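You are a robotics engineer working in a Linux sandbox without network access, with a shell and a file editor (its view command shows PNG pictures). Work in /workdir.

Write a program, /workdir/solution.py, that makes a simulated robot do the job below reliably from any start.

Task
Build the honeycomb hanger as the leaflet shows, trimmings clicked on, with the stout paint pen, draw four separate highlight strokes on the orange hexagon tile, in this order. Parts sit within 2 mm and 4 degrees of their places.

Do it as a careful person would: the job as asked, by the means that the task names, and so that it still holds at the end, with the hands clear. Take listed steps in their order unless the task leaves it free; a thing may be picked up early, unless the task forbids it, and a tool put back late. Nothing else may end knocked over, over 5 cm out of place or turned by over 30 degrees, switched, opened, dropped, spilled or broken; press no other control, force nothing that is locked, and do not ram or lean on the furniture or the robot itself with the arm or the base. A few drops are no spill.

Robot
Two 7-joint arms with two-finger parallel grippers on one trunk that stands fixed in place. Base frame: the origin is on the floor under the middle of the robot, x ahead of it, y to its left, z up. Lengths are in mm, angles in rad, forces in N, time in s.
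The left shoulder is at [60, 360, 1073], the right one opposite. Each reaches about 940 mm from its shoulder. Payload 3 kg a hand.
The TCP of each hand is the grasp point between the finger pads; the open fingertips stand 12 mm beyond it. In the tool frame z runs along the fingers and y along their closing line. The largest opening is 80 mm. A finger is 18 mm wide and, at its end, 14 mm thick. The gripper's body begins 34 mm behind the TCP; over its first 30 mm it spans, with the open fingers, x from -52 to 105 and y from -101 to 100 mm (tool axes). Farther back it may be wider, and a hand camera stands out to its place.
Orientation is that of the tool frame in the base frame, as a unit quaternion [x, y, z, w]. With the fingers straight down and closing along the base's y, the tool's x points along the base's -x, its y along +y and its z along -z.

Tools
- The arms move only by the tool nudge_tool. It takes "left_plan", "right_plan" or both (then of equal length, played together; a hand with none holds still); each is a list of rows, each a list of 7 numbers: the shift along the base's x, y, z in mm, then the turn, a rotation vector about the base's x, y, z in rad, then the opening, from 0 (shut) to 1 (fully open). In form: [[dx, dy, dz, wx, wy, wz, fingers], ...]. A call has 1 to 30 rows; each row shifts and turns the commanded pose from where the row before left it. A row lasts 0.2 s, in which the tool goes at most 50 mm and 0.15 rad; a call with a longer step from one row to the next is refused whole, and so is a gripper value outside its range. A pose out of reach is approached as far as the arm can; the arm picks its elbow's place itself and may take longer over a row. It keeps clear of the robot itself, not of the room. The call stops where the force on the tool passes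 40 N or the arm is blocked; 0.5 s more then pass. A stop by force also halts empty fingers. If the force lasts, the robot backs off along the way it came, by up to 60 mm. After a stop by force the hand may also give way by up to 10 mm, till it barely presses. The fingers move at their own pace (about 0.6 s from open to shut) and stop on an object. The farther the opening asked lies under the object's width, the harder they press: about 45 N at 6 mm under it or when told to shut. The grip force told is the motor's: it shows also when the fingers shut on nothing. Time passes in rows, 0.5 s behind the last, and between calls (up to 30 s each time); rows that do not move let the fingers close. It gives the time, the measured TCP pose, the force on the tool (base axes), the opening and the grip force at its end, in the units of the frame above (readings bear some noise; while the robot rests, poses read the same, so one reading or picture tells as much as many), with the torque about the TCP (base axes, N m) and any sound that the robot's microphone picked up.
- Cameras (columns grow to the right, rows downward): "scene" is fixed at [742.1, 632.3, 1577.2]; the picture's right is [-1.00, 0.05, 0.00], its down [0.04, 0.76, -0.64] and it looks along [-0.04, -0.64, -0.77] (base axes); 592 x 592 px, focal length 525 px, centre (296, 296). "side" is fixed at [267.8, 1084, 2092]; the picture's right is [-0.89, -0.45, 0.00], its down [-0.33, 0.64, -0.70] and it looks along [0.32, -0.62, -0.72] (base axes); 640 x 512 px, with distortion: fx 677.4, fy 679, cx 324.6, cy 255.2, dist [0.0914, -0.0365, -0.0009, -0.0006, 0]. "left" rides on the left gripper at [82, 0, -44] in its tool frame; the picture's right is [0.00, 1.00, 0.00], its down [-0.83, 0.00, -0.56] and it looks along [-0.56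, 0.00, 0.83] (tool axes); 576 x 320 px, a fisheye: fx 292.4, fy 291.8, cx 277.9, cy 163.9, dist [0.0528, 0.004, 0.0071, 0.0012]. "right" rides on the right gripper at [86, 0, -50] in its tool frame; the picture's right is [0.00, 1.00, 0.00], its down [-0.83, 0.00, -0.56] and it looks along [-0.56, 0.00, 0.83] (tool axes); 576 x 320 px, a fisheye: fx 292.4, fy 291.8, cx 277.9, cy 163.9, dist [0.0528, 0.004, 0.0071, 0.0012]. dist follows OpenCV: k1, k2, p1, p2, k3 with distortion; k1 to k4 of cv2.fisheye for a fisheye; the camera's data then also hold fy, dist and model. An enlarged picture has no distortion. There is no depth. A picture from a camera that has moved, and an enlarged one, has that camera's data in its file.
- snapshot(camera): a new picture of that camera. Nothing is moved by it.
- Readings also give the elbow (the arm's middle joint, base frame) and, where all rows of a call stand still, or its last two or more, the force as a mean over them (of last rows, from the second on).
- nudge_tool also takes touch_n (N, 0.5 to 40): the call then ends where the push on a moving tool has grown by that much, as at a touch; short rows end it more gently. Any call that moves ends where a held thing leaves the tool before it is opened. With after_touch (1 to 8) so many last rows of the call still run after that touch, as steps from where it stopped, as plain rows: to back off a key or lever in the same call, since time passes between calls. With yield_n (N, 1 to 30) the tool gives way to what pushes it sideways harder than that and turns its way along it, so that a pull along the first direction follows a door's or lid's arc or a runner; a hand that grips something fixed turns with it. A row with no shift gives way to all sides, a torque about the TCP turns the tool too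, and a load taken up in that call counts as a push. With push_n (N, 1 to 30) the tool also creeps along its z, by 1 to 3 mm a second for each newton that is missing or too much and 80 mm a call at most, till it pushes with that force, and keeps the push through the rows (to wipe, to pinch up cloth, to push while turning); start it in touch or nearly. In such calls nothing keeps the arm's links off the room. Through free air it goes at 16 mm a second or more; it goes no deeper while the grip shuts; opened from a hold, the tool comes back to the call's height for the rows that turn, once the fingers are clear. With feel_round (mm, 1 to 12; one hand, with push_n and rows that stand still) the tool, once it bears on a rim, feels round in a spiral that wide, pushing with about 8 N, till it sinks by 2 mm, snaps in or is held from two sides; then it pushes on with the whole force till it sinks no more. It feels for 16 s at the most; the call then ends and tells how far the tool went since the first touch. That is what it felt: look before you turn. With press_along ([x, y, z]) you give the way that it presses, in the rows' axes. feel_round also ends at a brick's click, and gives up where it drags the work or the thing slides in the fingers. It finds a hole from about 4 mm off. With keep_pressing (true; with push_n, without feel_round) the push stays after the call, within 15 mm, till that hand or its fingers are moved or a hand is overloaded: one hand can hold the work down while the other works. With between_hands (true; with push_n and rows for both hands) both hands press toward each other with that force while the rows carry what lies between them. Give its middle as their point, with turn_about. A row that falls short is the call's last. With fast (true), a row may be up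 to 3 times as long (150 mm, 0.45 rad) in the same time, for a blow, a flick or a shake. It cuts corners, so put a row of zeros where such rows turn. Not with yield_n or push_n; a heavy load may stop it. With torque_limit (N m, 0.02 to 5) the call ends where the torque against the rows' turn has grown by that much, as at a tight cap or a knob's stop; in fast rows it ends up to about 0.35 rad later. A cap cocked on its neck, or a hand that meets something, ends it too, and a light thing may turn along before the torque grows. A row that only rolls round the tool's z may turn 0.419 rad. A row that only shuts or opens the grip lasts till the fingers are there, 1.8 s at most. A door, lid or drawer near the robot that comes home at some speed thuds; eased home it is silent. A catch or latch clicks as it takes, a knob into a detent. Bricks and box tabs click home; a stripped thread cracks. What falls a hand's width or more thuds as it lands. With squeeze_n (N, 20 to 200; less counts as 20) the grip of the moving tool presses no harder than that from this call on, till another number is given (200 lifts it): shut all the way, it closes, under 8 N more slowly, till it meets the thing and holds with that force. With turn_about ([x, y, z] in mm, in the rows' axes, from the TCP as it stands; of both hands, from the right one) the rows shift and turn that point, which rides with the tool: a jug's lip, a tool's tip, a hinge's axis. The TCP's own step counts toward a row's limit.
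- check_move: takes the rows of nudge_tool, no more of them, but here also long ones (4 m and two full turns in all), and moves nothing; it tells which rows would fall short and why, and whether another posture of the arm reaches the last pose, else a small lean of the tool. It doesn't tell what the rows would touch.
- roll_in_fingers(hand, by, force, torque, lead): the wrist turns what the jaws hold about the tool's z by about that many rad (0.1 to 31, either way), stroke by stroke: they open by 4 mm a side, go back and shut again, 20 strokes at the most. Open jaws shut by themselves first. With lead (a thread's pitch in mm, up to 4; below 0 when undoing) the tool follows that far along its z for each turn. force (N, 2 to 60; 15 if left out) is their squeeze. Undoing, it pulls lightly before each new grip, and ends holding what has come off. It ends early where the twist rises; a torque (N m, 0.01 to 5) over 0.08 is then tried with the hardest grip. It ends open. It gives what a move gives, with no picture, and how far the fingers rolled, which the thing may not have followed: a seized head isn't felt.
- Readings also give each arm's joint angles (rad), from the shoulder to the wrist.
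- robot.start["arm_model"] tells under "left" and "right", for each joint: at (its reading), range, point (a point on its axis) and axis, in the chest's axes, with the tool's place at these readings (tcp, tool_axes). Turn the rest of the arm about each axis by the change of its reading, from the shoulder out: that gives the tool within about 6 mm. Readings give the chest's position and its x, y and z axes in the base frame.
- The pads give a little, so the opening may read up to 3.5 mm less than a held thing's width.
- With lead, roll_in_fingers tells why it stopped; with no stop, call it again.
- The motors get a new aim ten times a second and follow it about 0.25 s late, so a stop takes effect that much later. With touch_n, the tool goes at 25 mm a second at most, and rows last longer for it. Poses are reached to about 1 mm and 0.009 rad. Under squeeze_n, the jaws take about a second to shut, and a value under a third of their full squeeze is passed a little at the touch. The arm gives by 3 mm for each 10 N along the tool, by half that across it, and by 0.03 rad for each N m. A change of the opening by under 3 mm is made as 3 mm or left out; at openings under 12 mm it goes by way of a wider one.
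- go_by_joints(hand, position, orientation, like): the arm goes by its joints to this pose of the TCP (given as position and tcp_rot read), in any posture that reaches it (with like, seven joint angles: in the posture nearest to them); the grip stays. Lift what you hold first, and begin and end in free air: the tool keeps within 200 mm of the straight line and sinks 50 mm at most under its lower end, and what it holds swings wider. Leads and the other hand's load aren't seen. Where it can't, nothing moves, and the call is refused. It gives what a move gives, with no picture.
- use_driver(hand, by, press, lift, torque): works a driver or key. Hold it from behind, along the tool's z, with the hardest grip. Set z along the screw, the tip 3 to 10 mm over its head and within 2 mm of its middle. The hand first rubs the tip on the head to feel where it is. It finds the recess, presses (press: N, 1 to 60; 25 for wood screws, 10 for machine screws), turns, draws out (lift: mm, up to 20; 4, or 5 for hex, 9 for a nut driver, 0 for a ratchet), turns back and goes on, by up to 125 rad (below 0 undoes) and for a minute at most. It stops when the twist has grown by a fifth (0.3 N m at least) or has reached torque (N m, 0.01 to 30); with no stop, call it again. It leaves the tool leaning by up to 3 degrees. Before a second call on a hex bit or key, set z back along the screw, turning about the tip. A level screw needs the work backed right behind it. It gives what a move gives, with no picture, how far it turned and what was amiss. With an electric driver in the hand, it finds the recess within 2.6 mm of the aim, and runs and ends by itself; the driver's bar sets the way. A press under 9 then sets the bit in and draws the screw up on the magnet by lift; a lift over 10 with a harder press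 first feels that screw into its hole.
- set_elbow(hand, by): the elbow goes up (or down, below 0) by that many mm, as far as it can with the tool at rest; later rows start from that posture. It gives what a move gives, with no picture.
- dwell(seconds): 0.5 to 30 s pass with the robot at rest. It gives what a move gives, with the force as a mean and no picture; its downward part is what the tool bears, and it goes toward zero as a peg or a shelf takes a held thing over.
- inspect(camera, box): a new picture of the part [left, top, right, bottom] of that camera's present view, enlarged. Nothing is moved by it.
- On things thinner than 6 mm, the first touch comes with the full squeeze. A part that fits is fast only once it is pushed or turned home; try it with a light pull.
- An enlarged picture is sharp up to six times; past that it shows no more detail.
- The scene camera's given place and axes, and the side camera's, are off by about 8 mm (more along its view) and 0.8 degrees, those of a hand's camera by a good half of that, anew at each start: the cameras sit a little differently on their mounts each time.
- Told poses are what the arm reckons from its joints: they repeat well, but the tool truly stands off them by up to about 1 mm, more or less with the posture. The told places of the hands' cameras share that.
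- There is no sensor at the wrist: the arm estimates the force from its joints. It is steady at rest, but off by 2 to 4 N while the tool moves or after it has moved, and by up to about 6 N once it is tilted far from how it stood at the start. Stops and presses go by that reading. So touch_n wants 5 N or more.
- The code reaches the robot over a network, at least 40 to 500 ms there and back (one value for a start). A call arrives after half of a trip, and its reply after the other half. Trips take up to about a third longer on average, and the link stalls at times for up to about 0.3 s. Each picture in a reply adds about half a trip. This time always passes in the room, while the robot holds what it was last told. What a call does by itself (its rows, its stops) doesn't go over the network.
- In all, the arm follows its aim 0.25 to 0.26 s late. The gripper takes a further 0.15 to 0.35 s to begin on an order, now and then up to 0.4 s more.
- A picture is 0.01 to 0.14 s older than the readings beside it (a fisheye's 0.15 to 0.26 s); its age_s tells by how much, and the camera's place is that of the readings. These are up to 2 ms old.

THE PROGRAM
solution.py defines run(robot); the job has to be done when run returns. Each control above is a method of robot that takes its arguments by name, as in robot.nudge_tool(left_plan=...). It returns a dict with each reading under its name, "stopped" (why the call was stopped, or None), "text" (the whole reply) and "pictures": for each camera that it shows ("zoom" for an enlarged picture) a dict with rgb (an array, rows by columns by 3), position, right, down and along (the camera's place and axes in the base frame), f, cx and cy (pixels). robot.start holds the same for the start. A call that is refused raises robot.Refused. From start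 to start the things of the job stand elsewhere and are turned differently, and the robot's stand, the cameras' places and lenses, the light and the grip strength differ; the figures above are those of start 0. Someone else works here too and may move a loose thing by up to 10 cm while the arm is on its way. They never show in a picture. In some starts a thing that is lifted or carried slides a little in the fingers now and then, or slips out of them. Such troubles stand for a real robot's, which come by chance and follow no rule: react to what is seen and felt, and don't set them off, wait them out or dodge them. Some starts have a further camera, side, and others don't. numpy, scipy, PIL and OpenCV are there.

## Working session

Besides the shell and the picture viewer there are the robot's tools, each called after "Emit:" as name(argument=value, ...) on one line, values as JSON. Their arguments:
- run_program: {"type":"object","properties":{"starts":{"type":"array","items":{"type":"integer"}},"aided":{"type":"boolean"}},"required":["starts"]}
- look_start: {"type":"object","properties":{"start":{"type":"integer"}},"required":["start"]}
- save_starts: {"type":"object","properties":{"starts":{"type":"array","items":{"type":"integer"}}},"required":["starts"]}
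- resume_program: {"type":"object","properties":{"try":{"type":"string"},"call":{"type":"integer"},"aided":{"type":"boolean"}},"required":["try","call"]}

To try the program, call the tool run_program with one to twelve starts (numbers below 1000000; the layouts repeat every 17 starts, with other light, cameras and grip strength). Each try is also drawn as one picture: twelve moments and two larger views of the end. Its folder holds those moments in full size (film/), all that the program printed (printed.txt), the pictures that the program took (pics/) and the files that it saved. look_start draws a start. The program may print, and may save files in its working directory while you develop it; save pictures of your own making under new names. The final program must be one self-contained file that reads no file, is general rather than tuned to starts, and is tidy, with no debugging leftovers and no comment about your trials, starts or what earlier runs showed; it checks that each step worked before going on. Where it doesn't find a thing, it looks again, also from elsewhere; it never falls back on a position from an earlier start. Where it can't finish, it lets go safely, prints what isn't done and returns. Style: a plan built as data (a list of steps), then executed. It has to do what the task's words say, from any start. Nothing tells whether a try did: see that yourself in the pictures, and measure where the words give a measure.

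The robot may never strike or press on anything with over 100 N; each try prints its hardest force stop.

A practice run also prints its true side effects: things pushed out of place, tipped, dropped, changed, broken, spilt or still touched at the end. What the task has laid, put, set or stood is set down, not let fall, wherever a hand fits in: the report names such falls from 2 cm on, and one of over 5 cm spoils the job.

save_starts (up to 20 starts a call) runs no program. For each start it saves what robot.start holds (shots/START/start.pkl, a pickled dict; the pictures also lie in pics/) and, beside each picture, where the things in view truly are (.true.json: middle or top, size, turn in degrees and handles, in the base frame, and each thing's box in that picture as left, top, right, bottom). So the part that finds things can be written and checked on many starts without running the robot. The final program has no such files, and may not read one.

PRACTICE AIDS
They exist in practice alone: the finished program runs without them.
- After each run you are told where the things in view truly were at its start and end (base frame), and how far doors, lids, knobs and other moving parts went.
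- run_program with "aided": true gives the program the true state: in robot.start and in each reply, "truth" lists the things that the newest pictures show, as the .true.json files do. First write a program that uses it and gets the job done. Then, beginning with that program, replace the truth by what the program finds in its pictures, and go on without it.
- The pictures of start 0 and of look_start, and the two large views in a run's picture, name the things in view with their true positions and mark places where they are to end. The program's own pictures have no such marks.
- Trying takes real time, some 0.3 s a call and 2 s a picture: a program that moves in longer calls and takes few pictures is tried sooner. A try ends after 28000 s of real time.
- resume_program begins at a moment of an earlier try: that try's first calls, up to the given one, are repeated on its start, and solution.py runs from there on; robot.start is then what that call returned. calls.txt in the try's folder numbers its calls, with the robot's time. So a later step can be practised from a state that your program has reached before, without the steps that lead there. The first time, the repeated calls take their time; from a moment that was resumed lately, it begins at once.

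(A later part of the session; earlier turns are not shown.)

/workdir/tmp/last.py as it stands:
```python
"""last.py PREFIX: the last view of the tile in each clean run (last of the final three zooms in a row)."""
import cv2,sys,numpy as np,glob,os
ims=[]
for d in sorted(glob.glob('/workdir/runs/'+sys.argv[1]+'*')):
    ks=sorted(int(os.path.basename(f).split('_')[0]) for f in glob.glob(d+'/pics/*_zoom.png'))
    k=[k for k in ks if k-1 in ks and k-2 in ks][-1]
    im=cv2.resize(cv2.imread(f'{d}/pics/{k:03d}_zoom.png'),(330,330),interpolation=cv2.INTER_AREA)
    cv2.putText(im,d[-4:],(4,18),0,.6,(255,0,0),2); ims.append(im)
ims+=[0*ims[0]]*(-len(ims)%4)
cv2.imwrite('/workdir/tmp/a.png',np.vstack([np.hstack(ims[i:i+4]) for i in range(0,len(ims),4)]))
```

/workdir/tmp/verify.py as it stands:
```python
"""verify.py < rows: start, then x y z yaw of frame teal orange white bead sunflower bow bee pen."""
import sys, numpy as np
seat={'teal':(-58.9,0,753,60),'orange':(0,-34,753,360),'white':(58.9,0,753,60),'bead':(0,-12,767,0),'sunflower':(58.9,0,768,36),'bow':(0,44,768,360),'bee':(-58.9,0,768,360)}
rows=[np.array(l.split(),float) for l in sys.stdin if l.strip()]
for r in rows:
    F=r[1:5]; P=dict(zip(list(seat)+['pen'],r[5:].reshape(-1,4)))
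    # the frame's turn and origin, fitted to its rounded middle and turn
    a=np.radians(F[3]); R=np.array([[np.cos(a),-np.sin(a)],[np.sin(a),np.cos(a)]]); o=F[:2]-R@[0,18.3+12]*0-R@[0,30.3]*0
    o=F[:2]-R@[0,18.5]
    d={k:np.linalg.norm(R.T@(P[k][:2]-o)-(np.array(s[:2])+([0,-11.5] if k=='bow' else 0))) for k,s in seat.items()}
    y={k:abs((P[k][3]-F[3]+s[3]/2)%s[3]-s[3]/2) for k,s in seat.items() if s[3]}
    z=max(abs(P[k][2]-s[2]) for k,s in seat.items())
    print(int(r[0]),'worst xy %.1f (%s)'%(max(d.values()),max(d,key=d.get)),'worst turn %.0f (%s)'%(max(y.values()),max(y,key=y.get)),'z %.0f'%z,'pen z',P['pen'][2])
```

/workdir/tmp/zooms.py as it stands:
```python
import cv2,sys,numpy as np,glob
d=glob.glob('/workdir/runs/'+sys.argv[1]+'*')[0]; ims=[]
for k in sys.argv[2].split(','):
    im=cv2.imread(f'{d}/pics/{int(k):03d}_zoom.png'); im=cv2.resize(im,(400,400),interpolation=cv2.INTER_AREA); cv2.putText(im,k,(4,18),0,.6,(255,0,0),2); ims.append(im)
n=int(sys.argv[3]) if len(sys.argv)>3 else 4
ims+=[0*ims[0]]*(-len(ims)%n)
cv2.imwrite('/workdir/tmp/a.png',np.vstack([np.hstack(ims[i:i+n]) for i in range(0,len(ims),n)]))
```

View /workdir/tmp/a.png

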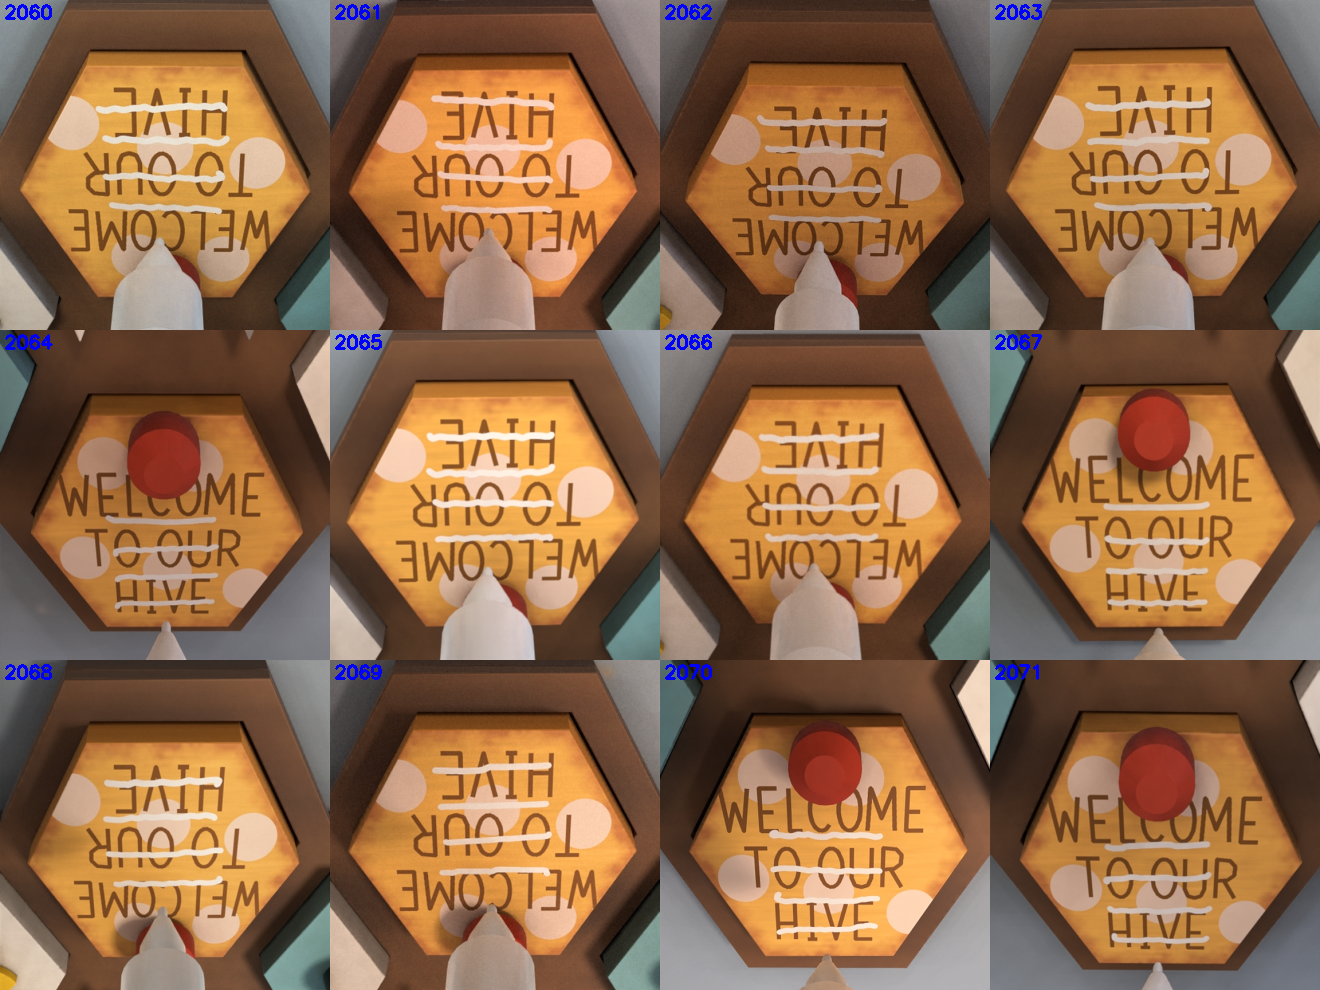

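View /workdir/runs/066_start2070/film.png

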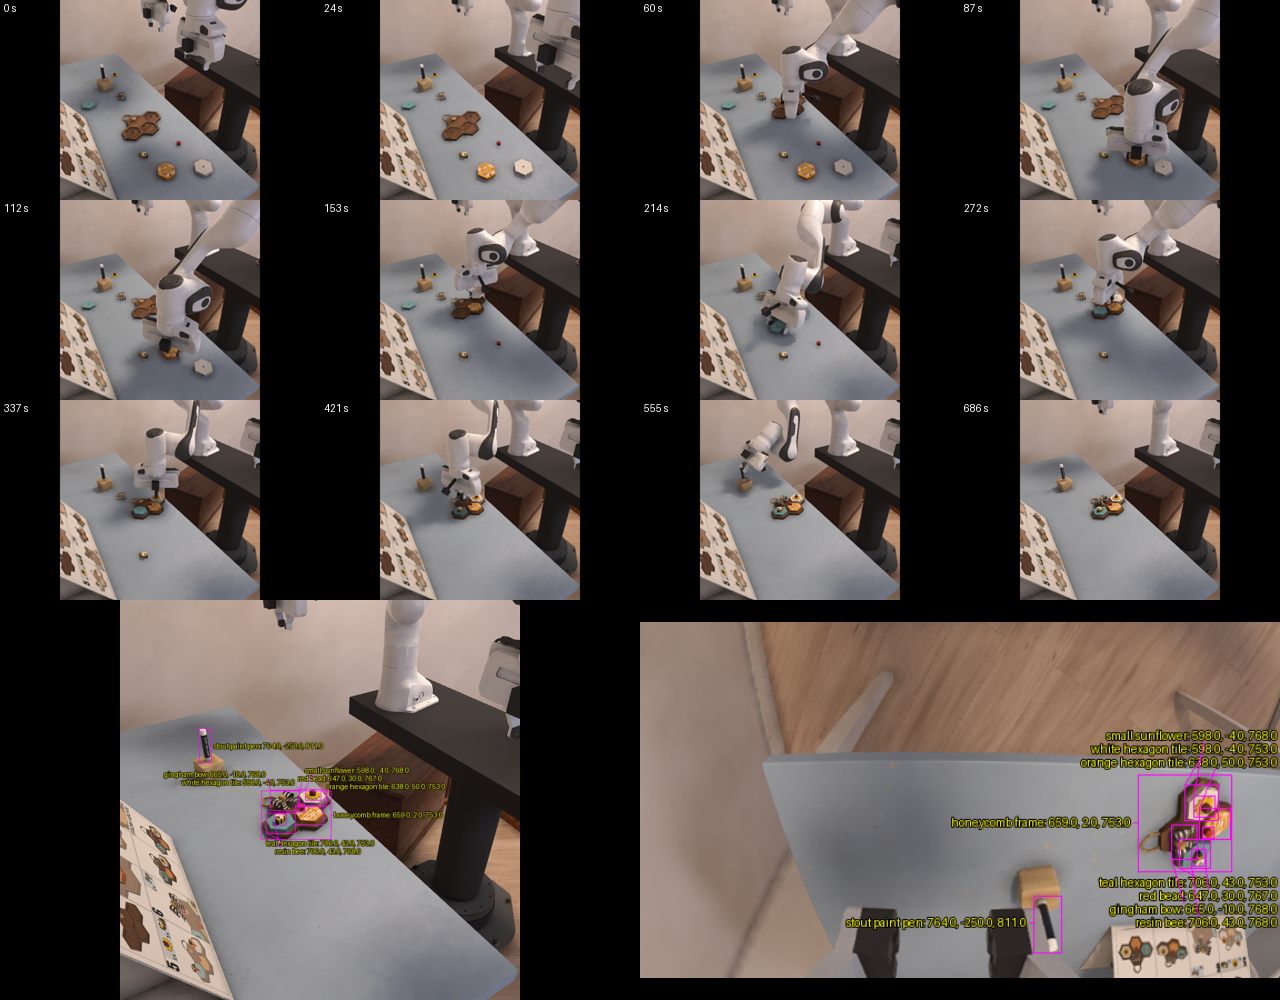

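Emit:
run_program(starts=[2072,2073,2074,2075,2076,2077,2078,2079,2080,2081,2082,2083])

```text
start 2072: the program ran to its end; ended at 550 s after 304 calls; force stops 0; side effects: none; picture: runs/067_start2072/film.png
truly, at the start (base frame, mm): honeycomb frame middle [845.0, 22.0, 753.0], turned -165.0 degrees; teal hexagon tile middle [673.0, -330.0, 747.0], turned 112.0 degrees; orange hexagon tile middle [746.0, 240.0, 747.0], turned -3.0 degrees; white hexagon tile middle [671.0, -6.0, 747.0], turned 6.0 degrees; red bead middle [627.0, 168.0, 747.0], turned -12.0 degrees; small sunflower middle [672.0, -143.0, 747.0], turned 103.0 degrees; gingham bow middle [602.0, -102.0, 748.0], turned 101.0 degrees; resin bee middle [853.0, 313.0, 747.0], turned -33.0 degrees; stout paint pen middle [776.0, -299.0, 811.0], turned -101.0 degrees; pen stand middle [775.0, -300.0, 763.0], turned -101.0 degrees
truly, at the end (base frame, mm): honeycomb frame middle [672.0, -18.0, 753.0], turned -165.0 degrees; teal hexagon tile middle [724.0, 15.0, 753.0], turned 75.0 degrees; orange hexagon tile middle [658.0, 33.0, 753.0], turned -165.0 degrees; white hexagon tile middle [610.0, -15.0, 753.0], turned -45.0 degrees; red bead middle [664.0, 11.0, 767.0], turned -17.0 degrees; small sunflower middle [610.0, -15.0, 768.0], turned 123.0 degrees; gingham bow middle [676.0, -32.0, 768.0], turned -165.0 degrees; resin bee middle [724.0, 15.0, 768.0], turned -165.0 degrees; stout paint pen middle [777.0, -300.0, 812.0], turned -100.0 degrees; pen stand middle [775.0, -300.0, 763.0], turned -101.0 degrees
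lay the orange tile into the frame: the left hand lost its hold
the orange tile fell
done

start 2073: the program ran to its end; ended at 575 s after 325 calls; force stops 0; side effects: none; picture: runs/067_start2073/film.png
truly, at the start (base frame, mm): honeycomb frame middle [771.0, 68.0, 753.0], turned 2.0 degrees; teal hexagon tile middle [784.0, -407.0, 747.0], turned 106.0 degrees; orange hexagon tile middle [820.0, 255.0, 747.0], turned -13.0 degrees; white hexagon tile middle [649.0, 258.0, 747.0], turned -110.0 degrees; red bead middle [743.0, 229.0, 747.0], turned -46.0 degrees; small sunflower middle [738.0, -102.0, 747.0], turned 85.0 degrees; gingham bow middle [896.0, -175.0, 748.0], turned 124.0 degrees; resin bee middle [687.0, -95.0, 747.0], turned 79.0 degrees; stout paint pen middle [707.0, -205.0, 811.0], turned -82.0 degrees; pen stand middle [707.0, -206.0, 763.0], turned -82.0 degrees
truly, at the end (base frame, mm): honeycomb frame middle [668.0, 41.0, 753.0], turned 2.0 degrees; teal hexagon tile middle [610.0, 20.0, 753.0], turned 122.0 degrees; orange hexagon tile middle [670.0, -12.0, 753.0], turned 2.0 degrees; white hexagon tile middle [728.0, 24.0, 753.0], turned -118.0 degrees; red bead middle [669.0, 10.0, 767.0], turned -44.0 degrees; small sunflower middle [728.0, 24.0, 768.0], turned 108.0 degrees; gingham bow middle [668.0, 54.0, 768.0], turned 2.0 degrees; resin bee middle [610.0, 20.0, 768.0], turned 1.0 degrees; stout paint pen middle [706.0, -205.0, 812.0], turned -67.0 degrees; pen stand middle [706.0, -206.0, 763.0], turned -83.0 degrees
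done

start 2074: the program ran to its end; ended at 598 s after 324 calls; force stops 0; side effects: none; picture: runs/067_start2074/film.png
truly, at the start (base frame, mm): honeycomb frame middle [775.0, 27.0, 753.0], turned -138.0 degrees; teal hexagon tile middle [808.0, -454.0, 747.0], turned 72.0 degrees; orange hexagon tile middle [672.0, 268.0, 747.0], turned -52.0 degrees; white hexagon tile middle [856.0, 298.0, 747.0], turned -22.0 degrees; red bead middle [839.0, 191.0, 747.0], turned 76.0 degrees; small sunflower middle [808.0, -161.0, 747.0], turned -70.0 degrees; gingham bow middle [929.0, -320.0, 748.0], turned 37.0 degrees; resin bee middle [736.0, 346.0, 747.0], turned 31.0 degrees; stout paint pen middle [820.0, -326.0, 811.0], turned -100.0 degrees; pen stand middle [819.0, -327.0, 763.0], turned -100.0 degrees
truly, at the end (base frame, mm): honeycomb frame middle [697.0, -31.0, 753.0], turned -126.0 degrees; teal hexagon tile middle [716.0, 28.0, 753.0], turned 54.0 degrees; orange hexagon tile middle [653.0, -1.0, 753.0], turned -126.0 degrees; white hexagon tile middle [647.0, -68.0, 753.0], turned -6.0 degrees; red bead middle [672.0, -13.0, 767.0], turned 71.0 degrees; small sunflower middle [647.0, -68.0, 768.0], turned -54.0 degrees; gingham bow middle [708.0, -39.0, 768.0], turned -126.0 degrees; resin bee middle [716.0, 28.0, 768.0], turned -125.0 degrees; stout paint pen middle [813.0, -329.0, 812.0], turned -105.0 degrees
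done

start 2075: the program ran to its end; ended at 584 s after 297 calls; force stops 0; side effects: none; picture: runs/067_start2075/film.png
truly, at the start (base frame, mm): honeycomb frame middle [743.0, 27.0, 753.0], turned -82.0 degrees; teal hexagon tile middle [648.0, -302.0, 747.0], turned 93.0 degrees; orange hexagon tile middle [692.0, 266.0, 747.0], turned 164.0 degrees; white hexagon tile middle [761.0, 362.0, 747.0], turned 64.0 degrees; red bead middle [718.0, 190.0, 747.0], turned -65.0 degrees; small sunflower middle [790.0, -200.0, 747.0], turned 29.0 degrees; gingham bow middle [702.0, -134.0, 748.0], turned 16.0 degrees; resin bee middle [823.0, 241.0, 747.0], turned 120.0 degrees; stout paint pen middle [816.0, -307.0, 811.0], turned -78.0 degrees; pen stand middle [816.0, -308.0, 763.0], turned -78.0 degrees
truly, at the end (base frame, mm): honeycomb frame middle [700.0, 1.0, 753.0], turned -82.0 degrees; teal hexagon tile middle [673.0, 57.0, 753.0], turned 97.0 degrees; orange hexagon tile middle [648.0, -6.0, 753.0], turned -82.0 degrees; white hexagon tile middle [689.0, -59.0, 753.0], turned 38.0 degrees; red bead middle [670.0, -3.0, 767.0], turned -68.0 degrees; small sunflower middle [689.0, -60.0, 768.0], turned 62.0 degrees; gingham bow middle [714.0, 3.0, 768.0], turned -83.0 degrees; resin bee middle [674.0, 57.0, 768.0], turned -82.0 degrees; stout paint pen middle [816.0, -306.0, 812.0], turned -83.0 degrees
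done

start 2076: the program ran to its end; ended at 496 s after 284 calls; force stops 0; side effects: none; picture: runs/067_start2076/film.png
truly, at the start (base frame, mm): honeycomb frame middle [819.0, -61.0, 753.0], turned -97.0 degrees; teal hexagon tile middle [620.0, -8.0, 747.0], turned -45.0 degrees; orange hexagon tile middle [753.0, 400.0, 747.0], turned -147.0 degrees; white hexagon tile middle [601.0, 146.0, 747.0], turned -109.0 degrees; red bead middle [762.0, 266.0, 747.0], turned -141.0 degrees; small sunflower middle [697.0, 207.0, 747.0], turned -112.0 degrees; gingham bow middle [658.0, -138.0, 748.0], turned 22.0 degrees; resin bee middle [682.0, 296.0, 747.0], turned -14.0 degrees; stout paint pen middle [781.0, -257.0, 811.0], turned -129.0 degrees; pen stand middle [780.0, -257.0, 763.0], turned -129.0 degrees
truly, at the end (base frame, mm): honeycomb frame middle [733.0, 55.0, 753.0], turned -97.0 degrees; teal hexagon tile middle [722.0, 116.0, 753.0], turned -38.0 degrees; orange hexagon tile middle [680.0, 61.0, 753.0], turned -97.0 degrees; white hexagon tile middle [707.0, -1.0, 753.0], turned -98.0 degrees; red bead middle [702.0, 59.0, 767.0], turned -137.0 degrees; small sunflower middle [707.0, -2.0, 768.0], turned -133.0 degrees; gingham bow middle [746.0, 53.0, 768.0], turned -97.0 degrees; resin bee middle [722.0, 115.0, 768.0], turned -97.0 degrees; stout paint pen middle [781.0, -256.0, 812.0], turned -134.0 degrees
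draw stroke 1: the pen has slid in the fingers
done

start 2077: the program ran to its end; ended at 617 s after 325 calls; force stops 0; side effects: none; picture: runs/067_start2077/film.png
truly, at the start (base frame, mm): honeycomb frame middle [822.0, -57.0, 753.0], turned -84.0 degrees; teal hexagon tile middle [762.0, -262.0, 747.0], turned 76.0 degrees; orange hexagon tile middle [682.0, 139.0, 747.0], turned -151.0 degrees; white hexagon tile middle [892.0, 159.0, 747.0], turned 109.0 degrees; red bead middle [630.0, -45.0, 747.0], turned 42.0 degrees; small sunflower middle [658.0, -259.0, 747.0], turned 66.0 degrees; gingham bow middle [849.0, -271.0, 748.0], turned 86.0 degrees; resin bee middle [644.0, -138.0, 747.0], turned 62.0 degrees; stout paint pen middle [822.0, -380.0, 811.0], turned -103.0 degrees
truly, at the end (base frame, mm): honeycomb frame middle [716.0, -2.0, 753.0], turned -96.0 degrees; teal hexagon tile middle [704.0, 59.0, 753.0], turned 84.0 degrees; orange hexagon tile middle [664.0, 3.0, 753.0], turned -95.0 degrees; white hexagon tile middle [691.0, -58.0, 753.0], turned 85.0 degrees; red bead middle [686.0, 1.0, 767.0], turned 46.0 degrees; small sunflower middle [692.0, -58.0, 768.0], turned 83.0 degrees; gingham bow middle [730.0, -3.0, 768.0], turned -96.0 degrees; resin bee middle [703.0, 59.0, 768.0], turned -95.0 degrees; stout paint pen middle [823.0, -380.0, 812.0], turned -86.0 degrees
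draw stroke 1: the pen has slid in the fingers
done

start 2078: the program ran to its end; ended at 508 s after 312 calls; force stops 0; side effects: none; picture: runs/067_start2078/film.png
truly, at the start (base frame, mm): honeycomb frame middle [781.0, 107.0, 753.0], turned -2.0 degrees; teal hexagon tile middle [713.0, -60.0, 747.0], turned 51.0 degrees; orange hexagon tile middle [911.0, 321.0, 747.0], turned -70.0 degrees; white hexagon tile middle [725.0, 315.0, 747.0], turned -73.0 degrees; red bead middle [772.0, 498.0, 747.0], turned 178.0 degrees; small sunflower middle [862.0, -81.0, 747.0], turned -36.0 degrees; gingham bow middle [618.0, -61.0, 748.0], turned 0.0 degrees; resin bee middle [805.0, 359.0, 747.0], turned -53.0 degrees; stout paint pen middle [697.0, -262.0, 811.0], turned -109.0 degrees; pen stand middle [696.0, -262.0, 763.0], turned -109.0 degrees
truly, at the end (base frame, mm): honeycomb frame middle [730.0, 138.0, 753.0], turned -3.0 degrees; teal hexagon tile middle [670.0, 122.0, 753.0], turned 57.0 degrees; orange hexagon tile middle [727.0, 85.0, 753.0], turned -3.0 degrees; white hexagon tile middle [788.0, 116.0, 753.0], turned -63.0 degrees; red bead middle [728.0, 107.0, 767.0], turned 137.0 degrees; small sunflower middle [787.0, 116.0, 768.0], turned -39.0 degrees; gingham bow middle [730.0, 151.0, 768.0], turned -3.0 degrees; resin bee middle [670.0, 122.0, 768.0], turned -3.0 degrees; stout paint pen middle [697.0, -261.0, 812.0], turned -123.0 degrees; pen stand middle [696.0, -262.0, 763.0], turned -109.0 degrees
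truly, parts that move: top drawer tower drawer slides from 0 (shut) to 304 (open) mm: 0 at the start, 0 to 0 on the way, 0 at the end
lay the orange tile into the frame: the left hand lost its hold
the orange tile fell
done

start 2079: the program ran to its end; ended at 645 s after 300 calls; force stops 0; side effects: none; picture: runs/067_start2079/film.png
truly, at the start (base frame, mm): honeycomb frame middle [821.0, -96.0, 753.0], turned -94.0 degrees; teal hexagon tile middle [703.0, -341.0, 747.0], turned -89.0 degrees; orange hexagon tile middle [774.0, 300.0, 747.0], turned 7.0 degrees; white hexagon tile middle [789.0, 80.0, 747.0], turned -27.0 degrees; red bead middle [858.0, 156.0, 747.0], turned -45.0 degrees; small sunflower middle [642.0, -170.0, 747.0], turned -40.0 degrees; gingham bow middle [650.0, -82.0, 748.0], turned 139.0 degrees; resin bee middle [631.0, 45.0, 747.0], turned -144.0 degrees; stout paint pen middle [866.0, -355.0, 811.0], turned -128.0 degrees; pen stand middle [865.0, -355.0, 763.0], turned -128.0 degrees
truly, at the end (base frame, mm): honeycomb frame middle [716.0, -27.0, 753.0], turned -106.0 degrees; teal hexagon tile middle [715.0, 35.0, 753.0], turned -106.0 degrees; orange hexagon tile middle [665.0, -12.0, 753.0], turned -106.0 degrees; white hexagon tile middle [682.0, -78.0, 753.0], turned 14.0 degrees; red bead middle [687.0, -18.0, 767.0], turned -50.0 degrees; small sunflower middle [682.0, -78.0, 768.0], turned -34.0 degrees; gingham bow middle [729.0, -31.0, 768.0], turned -107.0 degrees; resin bee middle [715.0, 35.0, 768.0], turned -106.0 degrees; stout paint pen middle [868.0, -355.0, 812.0], turned -123.0 degrees
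done

start 2080: the program ran to its end; ended at 654 s after 316 calls; force stops 0; side effects: none; picture: runs/067_start2080/film.png
truly, at the start (base frame, mm): honeycomb frame middle [828.0, 84.0, 753.0], turned -83.0 degrees; teal hexagon tile middle [674.0, 3.0, 747.0], turned -180.0 degrees; orange hexagon tile middle [852.0, 272.0, 747.0], turned -73.0 degrees; white hexagon tile middle [635.0, 110.0, 747.0], turned -138.0 degrees; red bead middle [762.0, 275.0, 747.0], turned 2.0 degrees; small sunflower middle [757.0, -235.0, 747.0], turned 142.0 degrees; gingham bow middle [686.0, -96.0, 748.0], turned 62.0 degrees; resin bee middle [924.0, 377.0, 747.0], turned -63.0 degrees; stout paint pen middle [787.0, -325.0, 811.0], turned -127.0 degrees; pen stand middle [786.0, -326.0, 763.0], turned -127.0 degrees
truly, at the end (base frame, mm): honeycomb frame middle [685.0, 163.0, 753.0], turned -83.0 degrees; teal hexagon tile middle [660.0, 219.0, 753.0], turned 157.0 degrees; orange hexagon tile middle [633.0, 156.0, 753.0], turned -83.0 degrees; white hexagon tile middle [673.0, 101.0, 753.0], turned -143.0 degrees; red bead middle [655.0, 159.0, 767.0], turned -2.0 degrees; small sunflower middle [673.0, 102.0, 768.0], turned 169.0 degrees; gingham bow middle [699.0, 164.0, 768.0], turned -82.0 degrees; resin bee middle [659.0, 219.0, 768.0], turned -83.0 degrees; stout paint pen middle [788.0, -326.0, 812.0], turned -123.0 degrees; pen stand middle [786.0, -326.0, 763.0], turned -127.0 degrees
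truly, parts that move: top drawer tower drawer slides from 0 (shut) to 304 (open) mm: 0 at the start, 0 to 0 on the way, 0 at the end
done

start 2081: the program ran to its end; ended at 576 s after 308 calls; force stops 0; side effects: none; picture: runs/067_start2081/film.png
truly, at the start (base frame, mm): honeycomb frame middle [825.0, 7.0, 753.0], turned 106.0 degrees; teal hexagon tile middle [710.0, -186.0, 747.0], turned -179.0 degrees; orange hexagon tile middle [678.0, 357.0, 747.0], turned 9.0 degrees; white hexagon tile middle [590.0, 174.0, 747.0], turned -35.0 degrees; red bead middle [628.0, 71.0, 747.0], turned 104.0 degrees; small sunflower middle [596.0, -50.0, 747.0], turned -125.0 degrees; gingham bow middle [681.0, -273.0, 748.0], turned 115.0 degrees; resin bee middle [712.0, 222.0, 747.0], turned -131.0 degrees; stout paint pen middle [832.0, -304.0, 811.0], turned -66.0 degrees; pen stand middle [831.0, -305.0, 763.0], turned -66.0 degrees
truly, at the end (base frame, mm): honeycomb frame middle [692.0, 39.0, 753.0], turned 105.0 degrees; teal hexagon tile middle [726.0, -13.0, 753.0], turned 165.0 degrees; orange hexagon tile middle [743.0, 53.0, 753.0], turned 105.0 degrees; white hexagon tile middle [695.0, 102.0, 753.0], turned -15.0 degrees; red bead middle [722.0, 47.0, 767.0], turned 107.0 degrees; small sunflower middle [695.0, 101.0, 768.0], turned -111.0 degrees; gingham bow middle [679.0, 36.0, 768.0], turned 105.0 degrees; resin bee middle [726.0, -13.0, 768.0], turned 105.0 degrees; stout paint pen middle [832.0, -303.0, 812.0], turned -81.0 degrees
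lay the orange tile into the frame: the left hand lost its hold
the orange tile fell
done

start 2082: the program ran to its end; ended at 458 s after 291 calls; force stops 0; side effects: none; picture: runs/067_start2082/film.png
truly, at the start (base frame, mm): honeycomb frame middle [837.0, -68.0, 753.0], turned -85.0 degrees; teal hexagon tile middle [665.0, -336.0, 747.0], turned -167.0 degrees; orange hexagon tile middle [752.0, 301.0, 747.0], turned -167.0 degrees; white hexagon tile middle [757.0, 184.0, 747.0], turned 153.0 degrees; red bead middle [585.0, 132.0, 747.0], turned 169.0 degrees; small sunflower middle [612.0, -90.0, 747.0], turned 113.0 degrees; gingham bow middle [774.0, -496.0, 748.0], turned -57.0 degrees; resin bee middle [658.0, 19.0, 747.0], turned -129.0 degrees; stout paint pen middle [772.0, -358.0, 811.0], turned -102.0 degrees; pen stand middle [771.0, -359.0, 763.0], turned -102.0 degrees
truly, at the end (base frame, mm): honeycomb frame middle [700.0, -14.0, 753.0], turned -86.0 degrees; teal hexagon tile middle [677.0, 44.0, 753.0], turned -146.0 degrees; orange hexagon tile middle [647.0, -18.0, 753.0], turned -86.0 degrees; white hexagon tile middle [686.0, -74.0, 753.0], turned 155.0 degrees; red bead middle [669.0, -16.0, 767.0], turned 162.0 degrees; small sunflower middle [685.0, -74.0, 768.0], turned 129.0 degrees; gingham bow middle [714.0, -13.0, 768.0], turned -86.0 degrees; resin bee middle [677.0, 44.0, 768.0], turned -86.0 degrees; stout paint pen middle [773.0, -358.0, 812.0], turned -102.0 degrees; pen stand middle [771.0, -359.0, 763.0], turned -102.0 degrees
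done

start 2083: the program ran to its end; ended at 647 s after 325 calls; force stops 0; side effects: none; picture: runs/067_start2083/film.png
truly, at the start (base frame, mm): honeycomb frame middle [734.0, 28.0, 753.0], turned -59.0 degrees; teal hexagon tile middle [851.0, -398.0, 747.0], turned -86.0 degrees; orange hexagon tile middle [608.0, 239.0, 747.0], turned -172.0 degrees; white hexagon tile middle [758.0, 362.0, 747.0], turned 123.0 degrees; red bead middle [740.0, 205.0, 747.0], turned 23.0 degrees; small sunflower middle [617.0, -218.0, 747.0], turned 85.0 degrees; gingham bow middle [922.0, -239.0, 748.0], turned 45.0 degrees; resin bee middle [641.0, 337.0, 747.0], turned -179.0 degrees; stout paint pen middle [748.0, -247.0, 811.0], turned -97.0 degrees; pen stand middle [747.0, -248.0, 763.0], turned -97.0 degrees
truly, at the end (base frame, mm): honeycomb frame middle [683.0, 29.0, 753.0], turned -58.0 degrees; teal hexagon tile middle [635.0, 69.0, 753.0], turned -59.0 degrees; orange hexagon tile middle [638.0, 1.0, 753.0], turned -58.0 degrees; white hexagon tile middle [698.0, -31.0, 753.0], turned 122.0 degrees; red bead middle [656.0, 13.0, 767.0], turned 24.0 degrees; small sunflower middle [698.0, -31.0, 768.0], turned 85.0 degrees; gingham bow middle [694.0, 36.0, 768.0], turned -58.0 degrees; resin bee middle [635.0, 69.0, 768.0], turned -58.0 degrees; stout paint pen middle [747.0, -242.0, 812.0], turned -92.0 degrees; pen stand middle [746.0, -242.0, 763.0], turned -107.0 degrees
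done
```

```bash
cd /workdir && python3 tmp/verify.py <<'EOF'
2072 672 -18 753 -165 724 15 753 75 658 33 753 -165 610 -15 753 -45 664 11 767 -17 610 -15 768 123 676 -32 768 -165 724 15 768 -165 777 -300 812 -100
2073 668 41 753 2 610 20 753 122 670 -12 753 2 728 24 753 -118 669 10 767 -44 728 24 768 108 668 54 768 2 610 20 768 1 706 -205 812 -67
2074 697 -31 753 -126 716 28 753 54 653 -1 753 -126 647 -68 753 -6 672 -13 767 71 647 -68 768 -54 708 -39 768 -126 716 28 768 -125 813 -329 812 -105
2075 700 1 753 -82 673 57 753 97 648 -6 753 -82 689 -59 753 38 670 -3 767 -68 689 -60 768 62 714 3 768 -83 674 57 768 -82 816 -306 812 -83
2076 733 55 753 -97 722 116 753 -38 680 61 753 -97 707 -1 753 -98 702 59 767 -137 707 -2 768 -133 746 53 768 -97 722 115 768 -97 781 -256 812 -134
2077 716 -2 753 -96 704 59 753 84 664 3 753 -95 691 -58 753 85 686 1 767 46 692 -58 768 83 730 -3 768 -96 703 59 768 -95 823 -380 812 -86
2078 730 138 753 -3 670 122 753 57 727 85 753 -3 788 116 753 -63 728 107 767 137 787 116 768 -39 730 151 768 -3 670 122 768 -3 697 -261 812 -123
2079 716 -27 753 -106 715 35 753 -106 665 -12 753 -106 682 -78 753 14 687 -18 767 -50 682 -78 768 -34 729 -31 768 -107 715 35 768 -106 868 -355 812 -123
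2080 685 163 753 -83 660 219 753 157 633 156 753 -83 673 101 753 -143 655 159 767 -2 673 102 768 169 699 164 768 -82 659 219 768 -83 788 -326 812 -123
2081 692 39 753 105 726 -13 753 165 743 53 753 105 695 102 753 -15 722 47 767 107 695 101 768 -111 679 36 768 105 726 -13 768 105 832 -303 812 -81
2082 700 -14 753 -86 677 44 753 -146 647 -18 753 -86 686 -74 753 155 669 -16 767 162 685 -74 768 129 714 -13 768 -86 677 44 768 -86 773 -358 812 -102
2083 683 29 753 -58 635 69 753 -59 638 1 753 -58 698 -31 753 122 656 13 767 24 698 -31 768 85 694 36 768 -58 635 69 768 -58 747 -242 812 -92
EOF
python3 tmp/last.py 067; cmp solution.py solution_clean_066.py && cmp solution.py runs/067_start2083/solution.py && echo same
```

```text
2072 worst xy 0.6 (bow) worst turn 0 (teal) z 0 pen z 812.0
2073 worst xy 1.1 (bow) worst turn 2 (sunflower) z 0 pen z 812.0
2074 worst xy 1.8 (orange) worst turn 1 (bee) z 0 pen z 812.0
2075 worst xy 1.3 (white) worst turn 1 (teal) z 0 pen z 812.0
2076 worst xy 1.0 (orange) worst turn 1 (teal) z 0 pen z 812.0
2077 worst xy 0.9 (bee) worst turn 1 (orange) z 0 pen z 812.0
2078 worst xy 1.2 (bow) worst turn 0 (teal) z 0 pen z 812.0
2079 worst xy 0.8 (orange) worst turn 1 (bow) z 0 pen z 812.0
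2080 worst xy 1.5 (white) worst turn 1 (bow) z 0 pen z 812.0
2081 worst xy 1.4 (white) worst turn 0 (teal) z 0 pen z 812.0
2082 worst xy 0.7 (orange) worst turn 1 (white) z 0 pen z 812.0
2083 worst xy 1.1 (bead) worst turn 1 (teal) z 0 pen z 812.0
same
```

View /workdir/tmp/a.png

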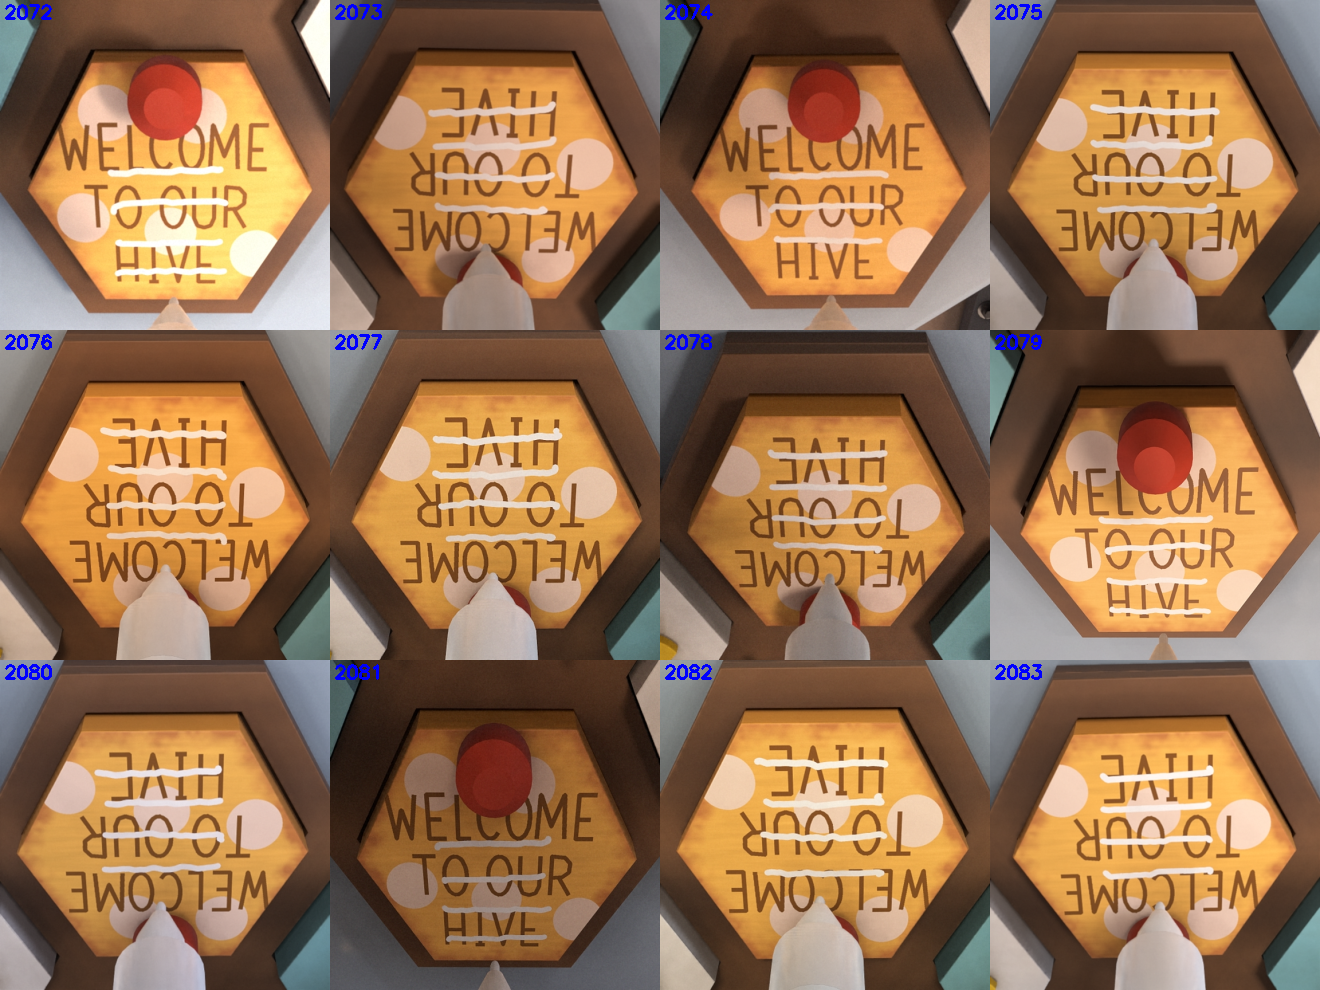

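```bash
cd /workdir && ks=$(ls runs/067_start2074/pics | grep zoom.png | sed 's/_.*//' | tail -16 | tr '\n' ',' | sed 's/,$//'); echo $ks; python3 tmp/zooms.py 067_start2074 $ks 4; python3 - <<'EOF'
import cv2
im=cv2.imread('/workdir/tmp/a.png'); cv2.imwrite('/workdir/tmp/a.png',cv2.resize(im,None,fx=.8,fy=.8,interpolation=cv2.INTER_AREA))
EOF
```

```text
316,325,326,327,336,337,338,346,347,349,351,352,359,361,365,371
```

View /workdir/tmp/a.png

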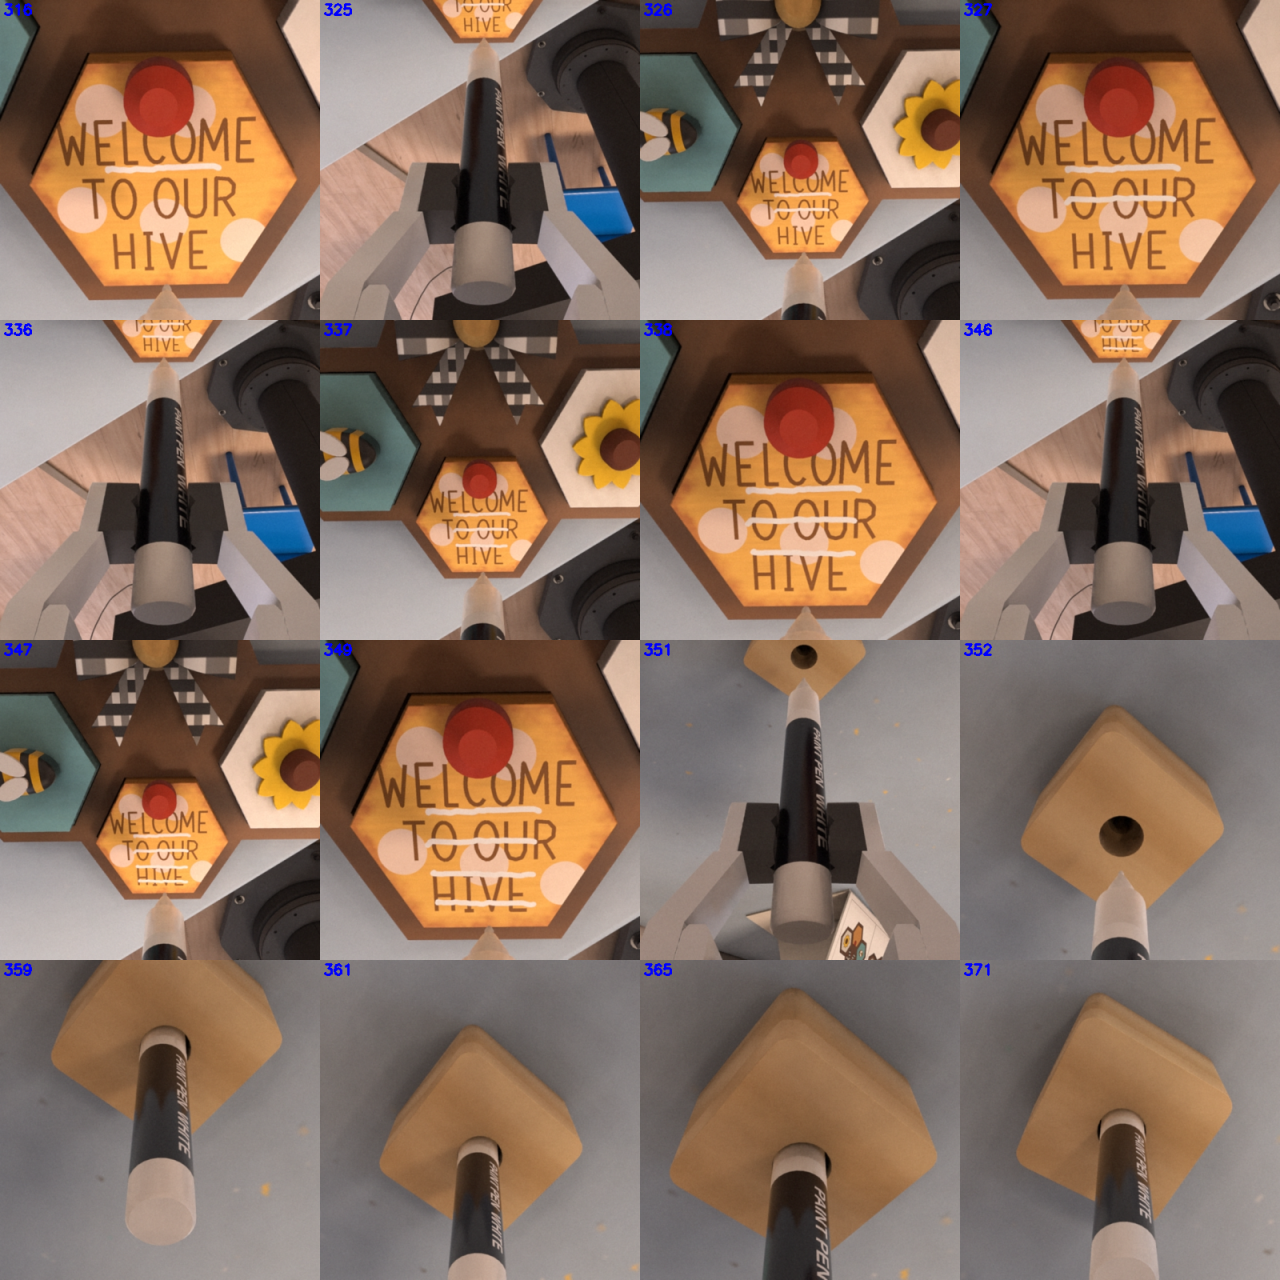

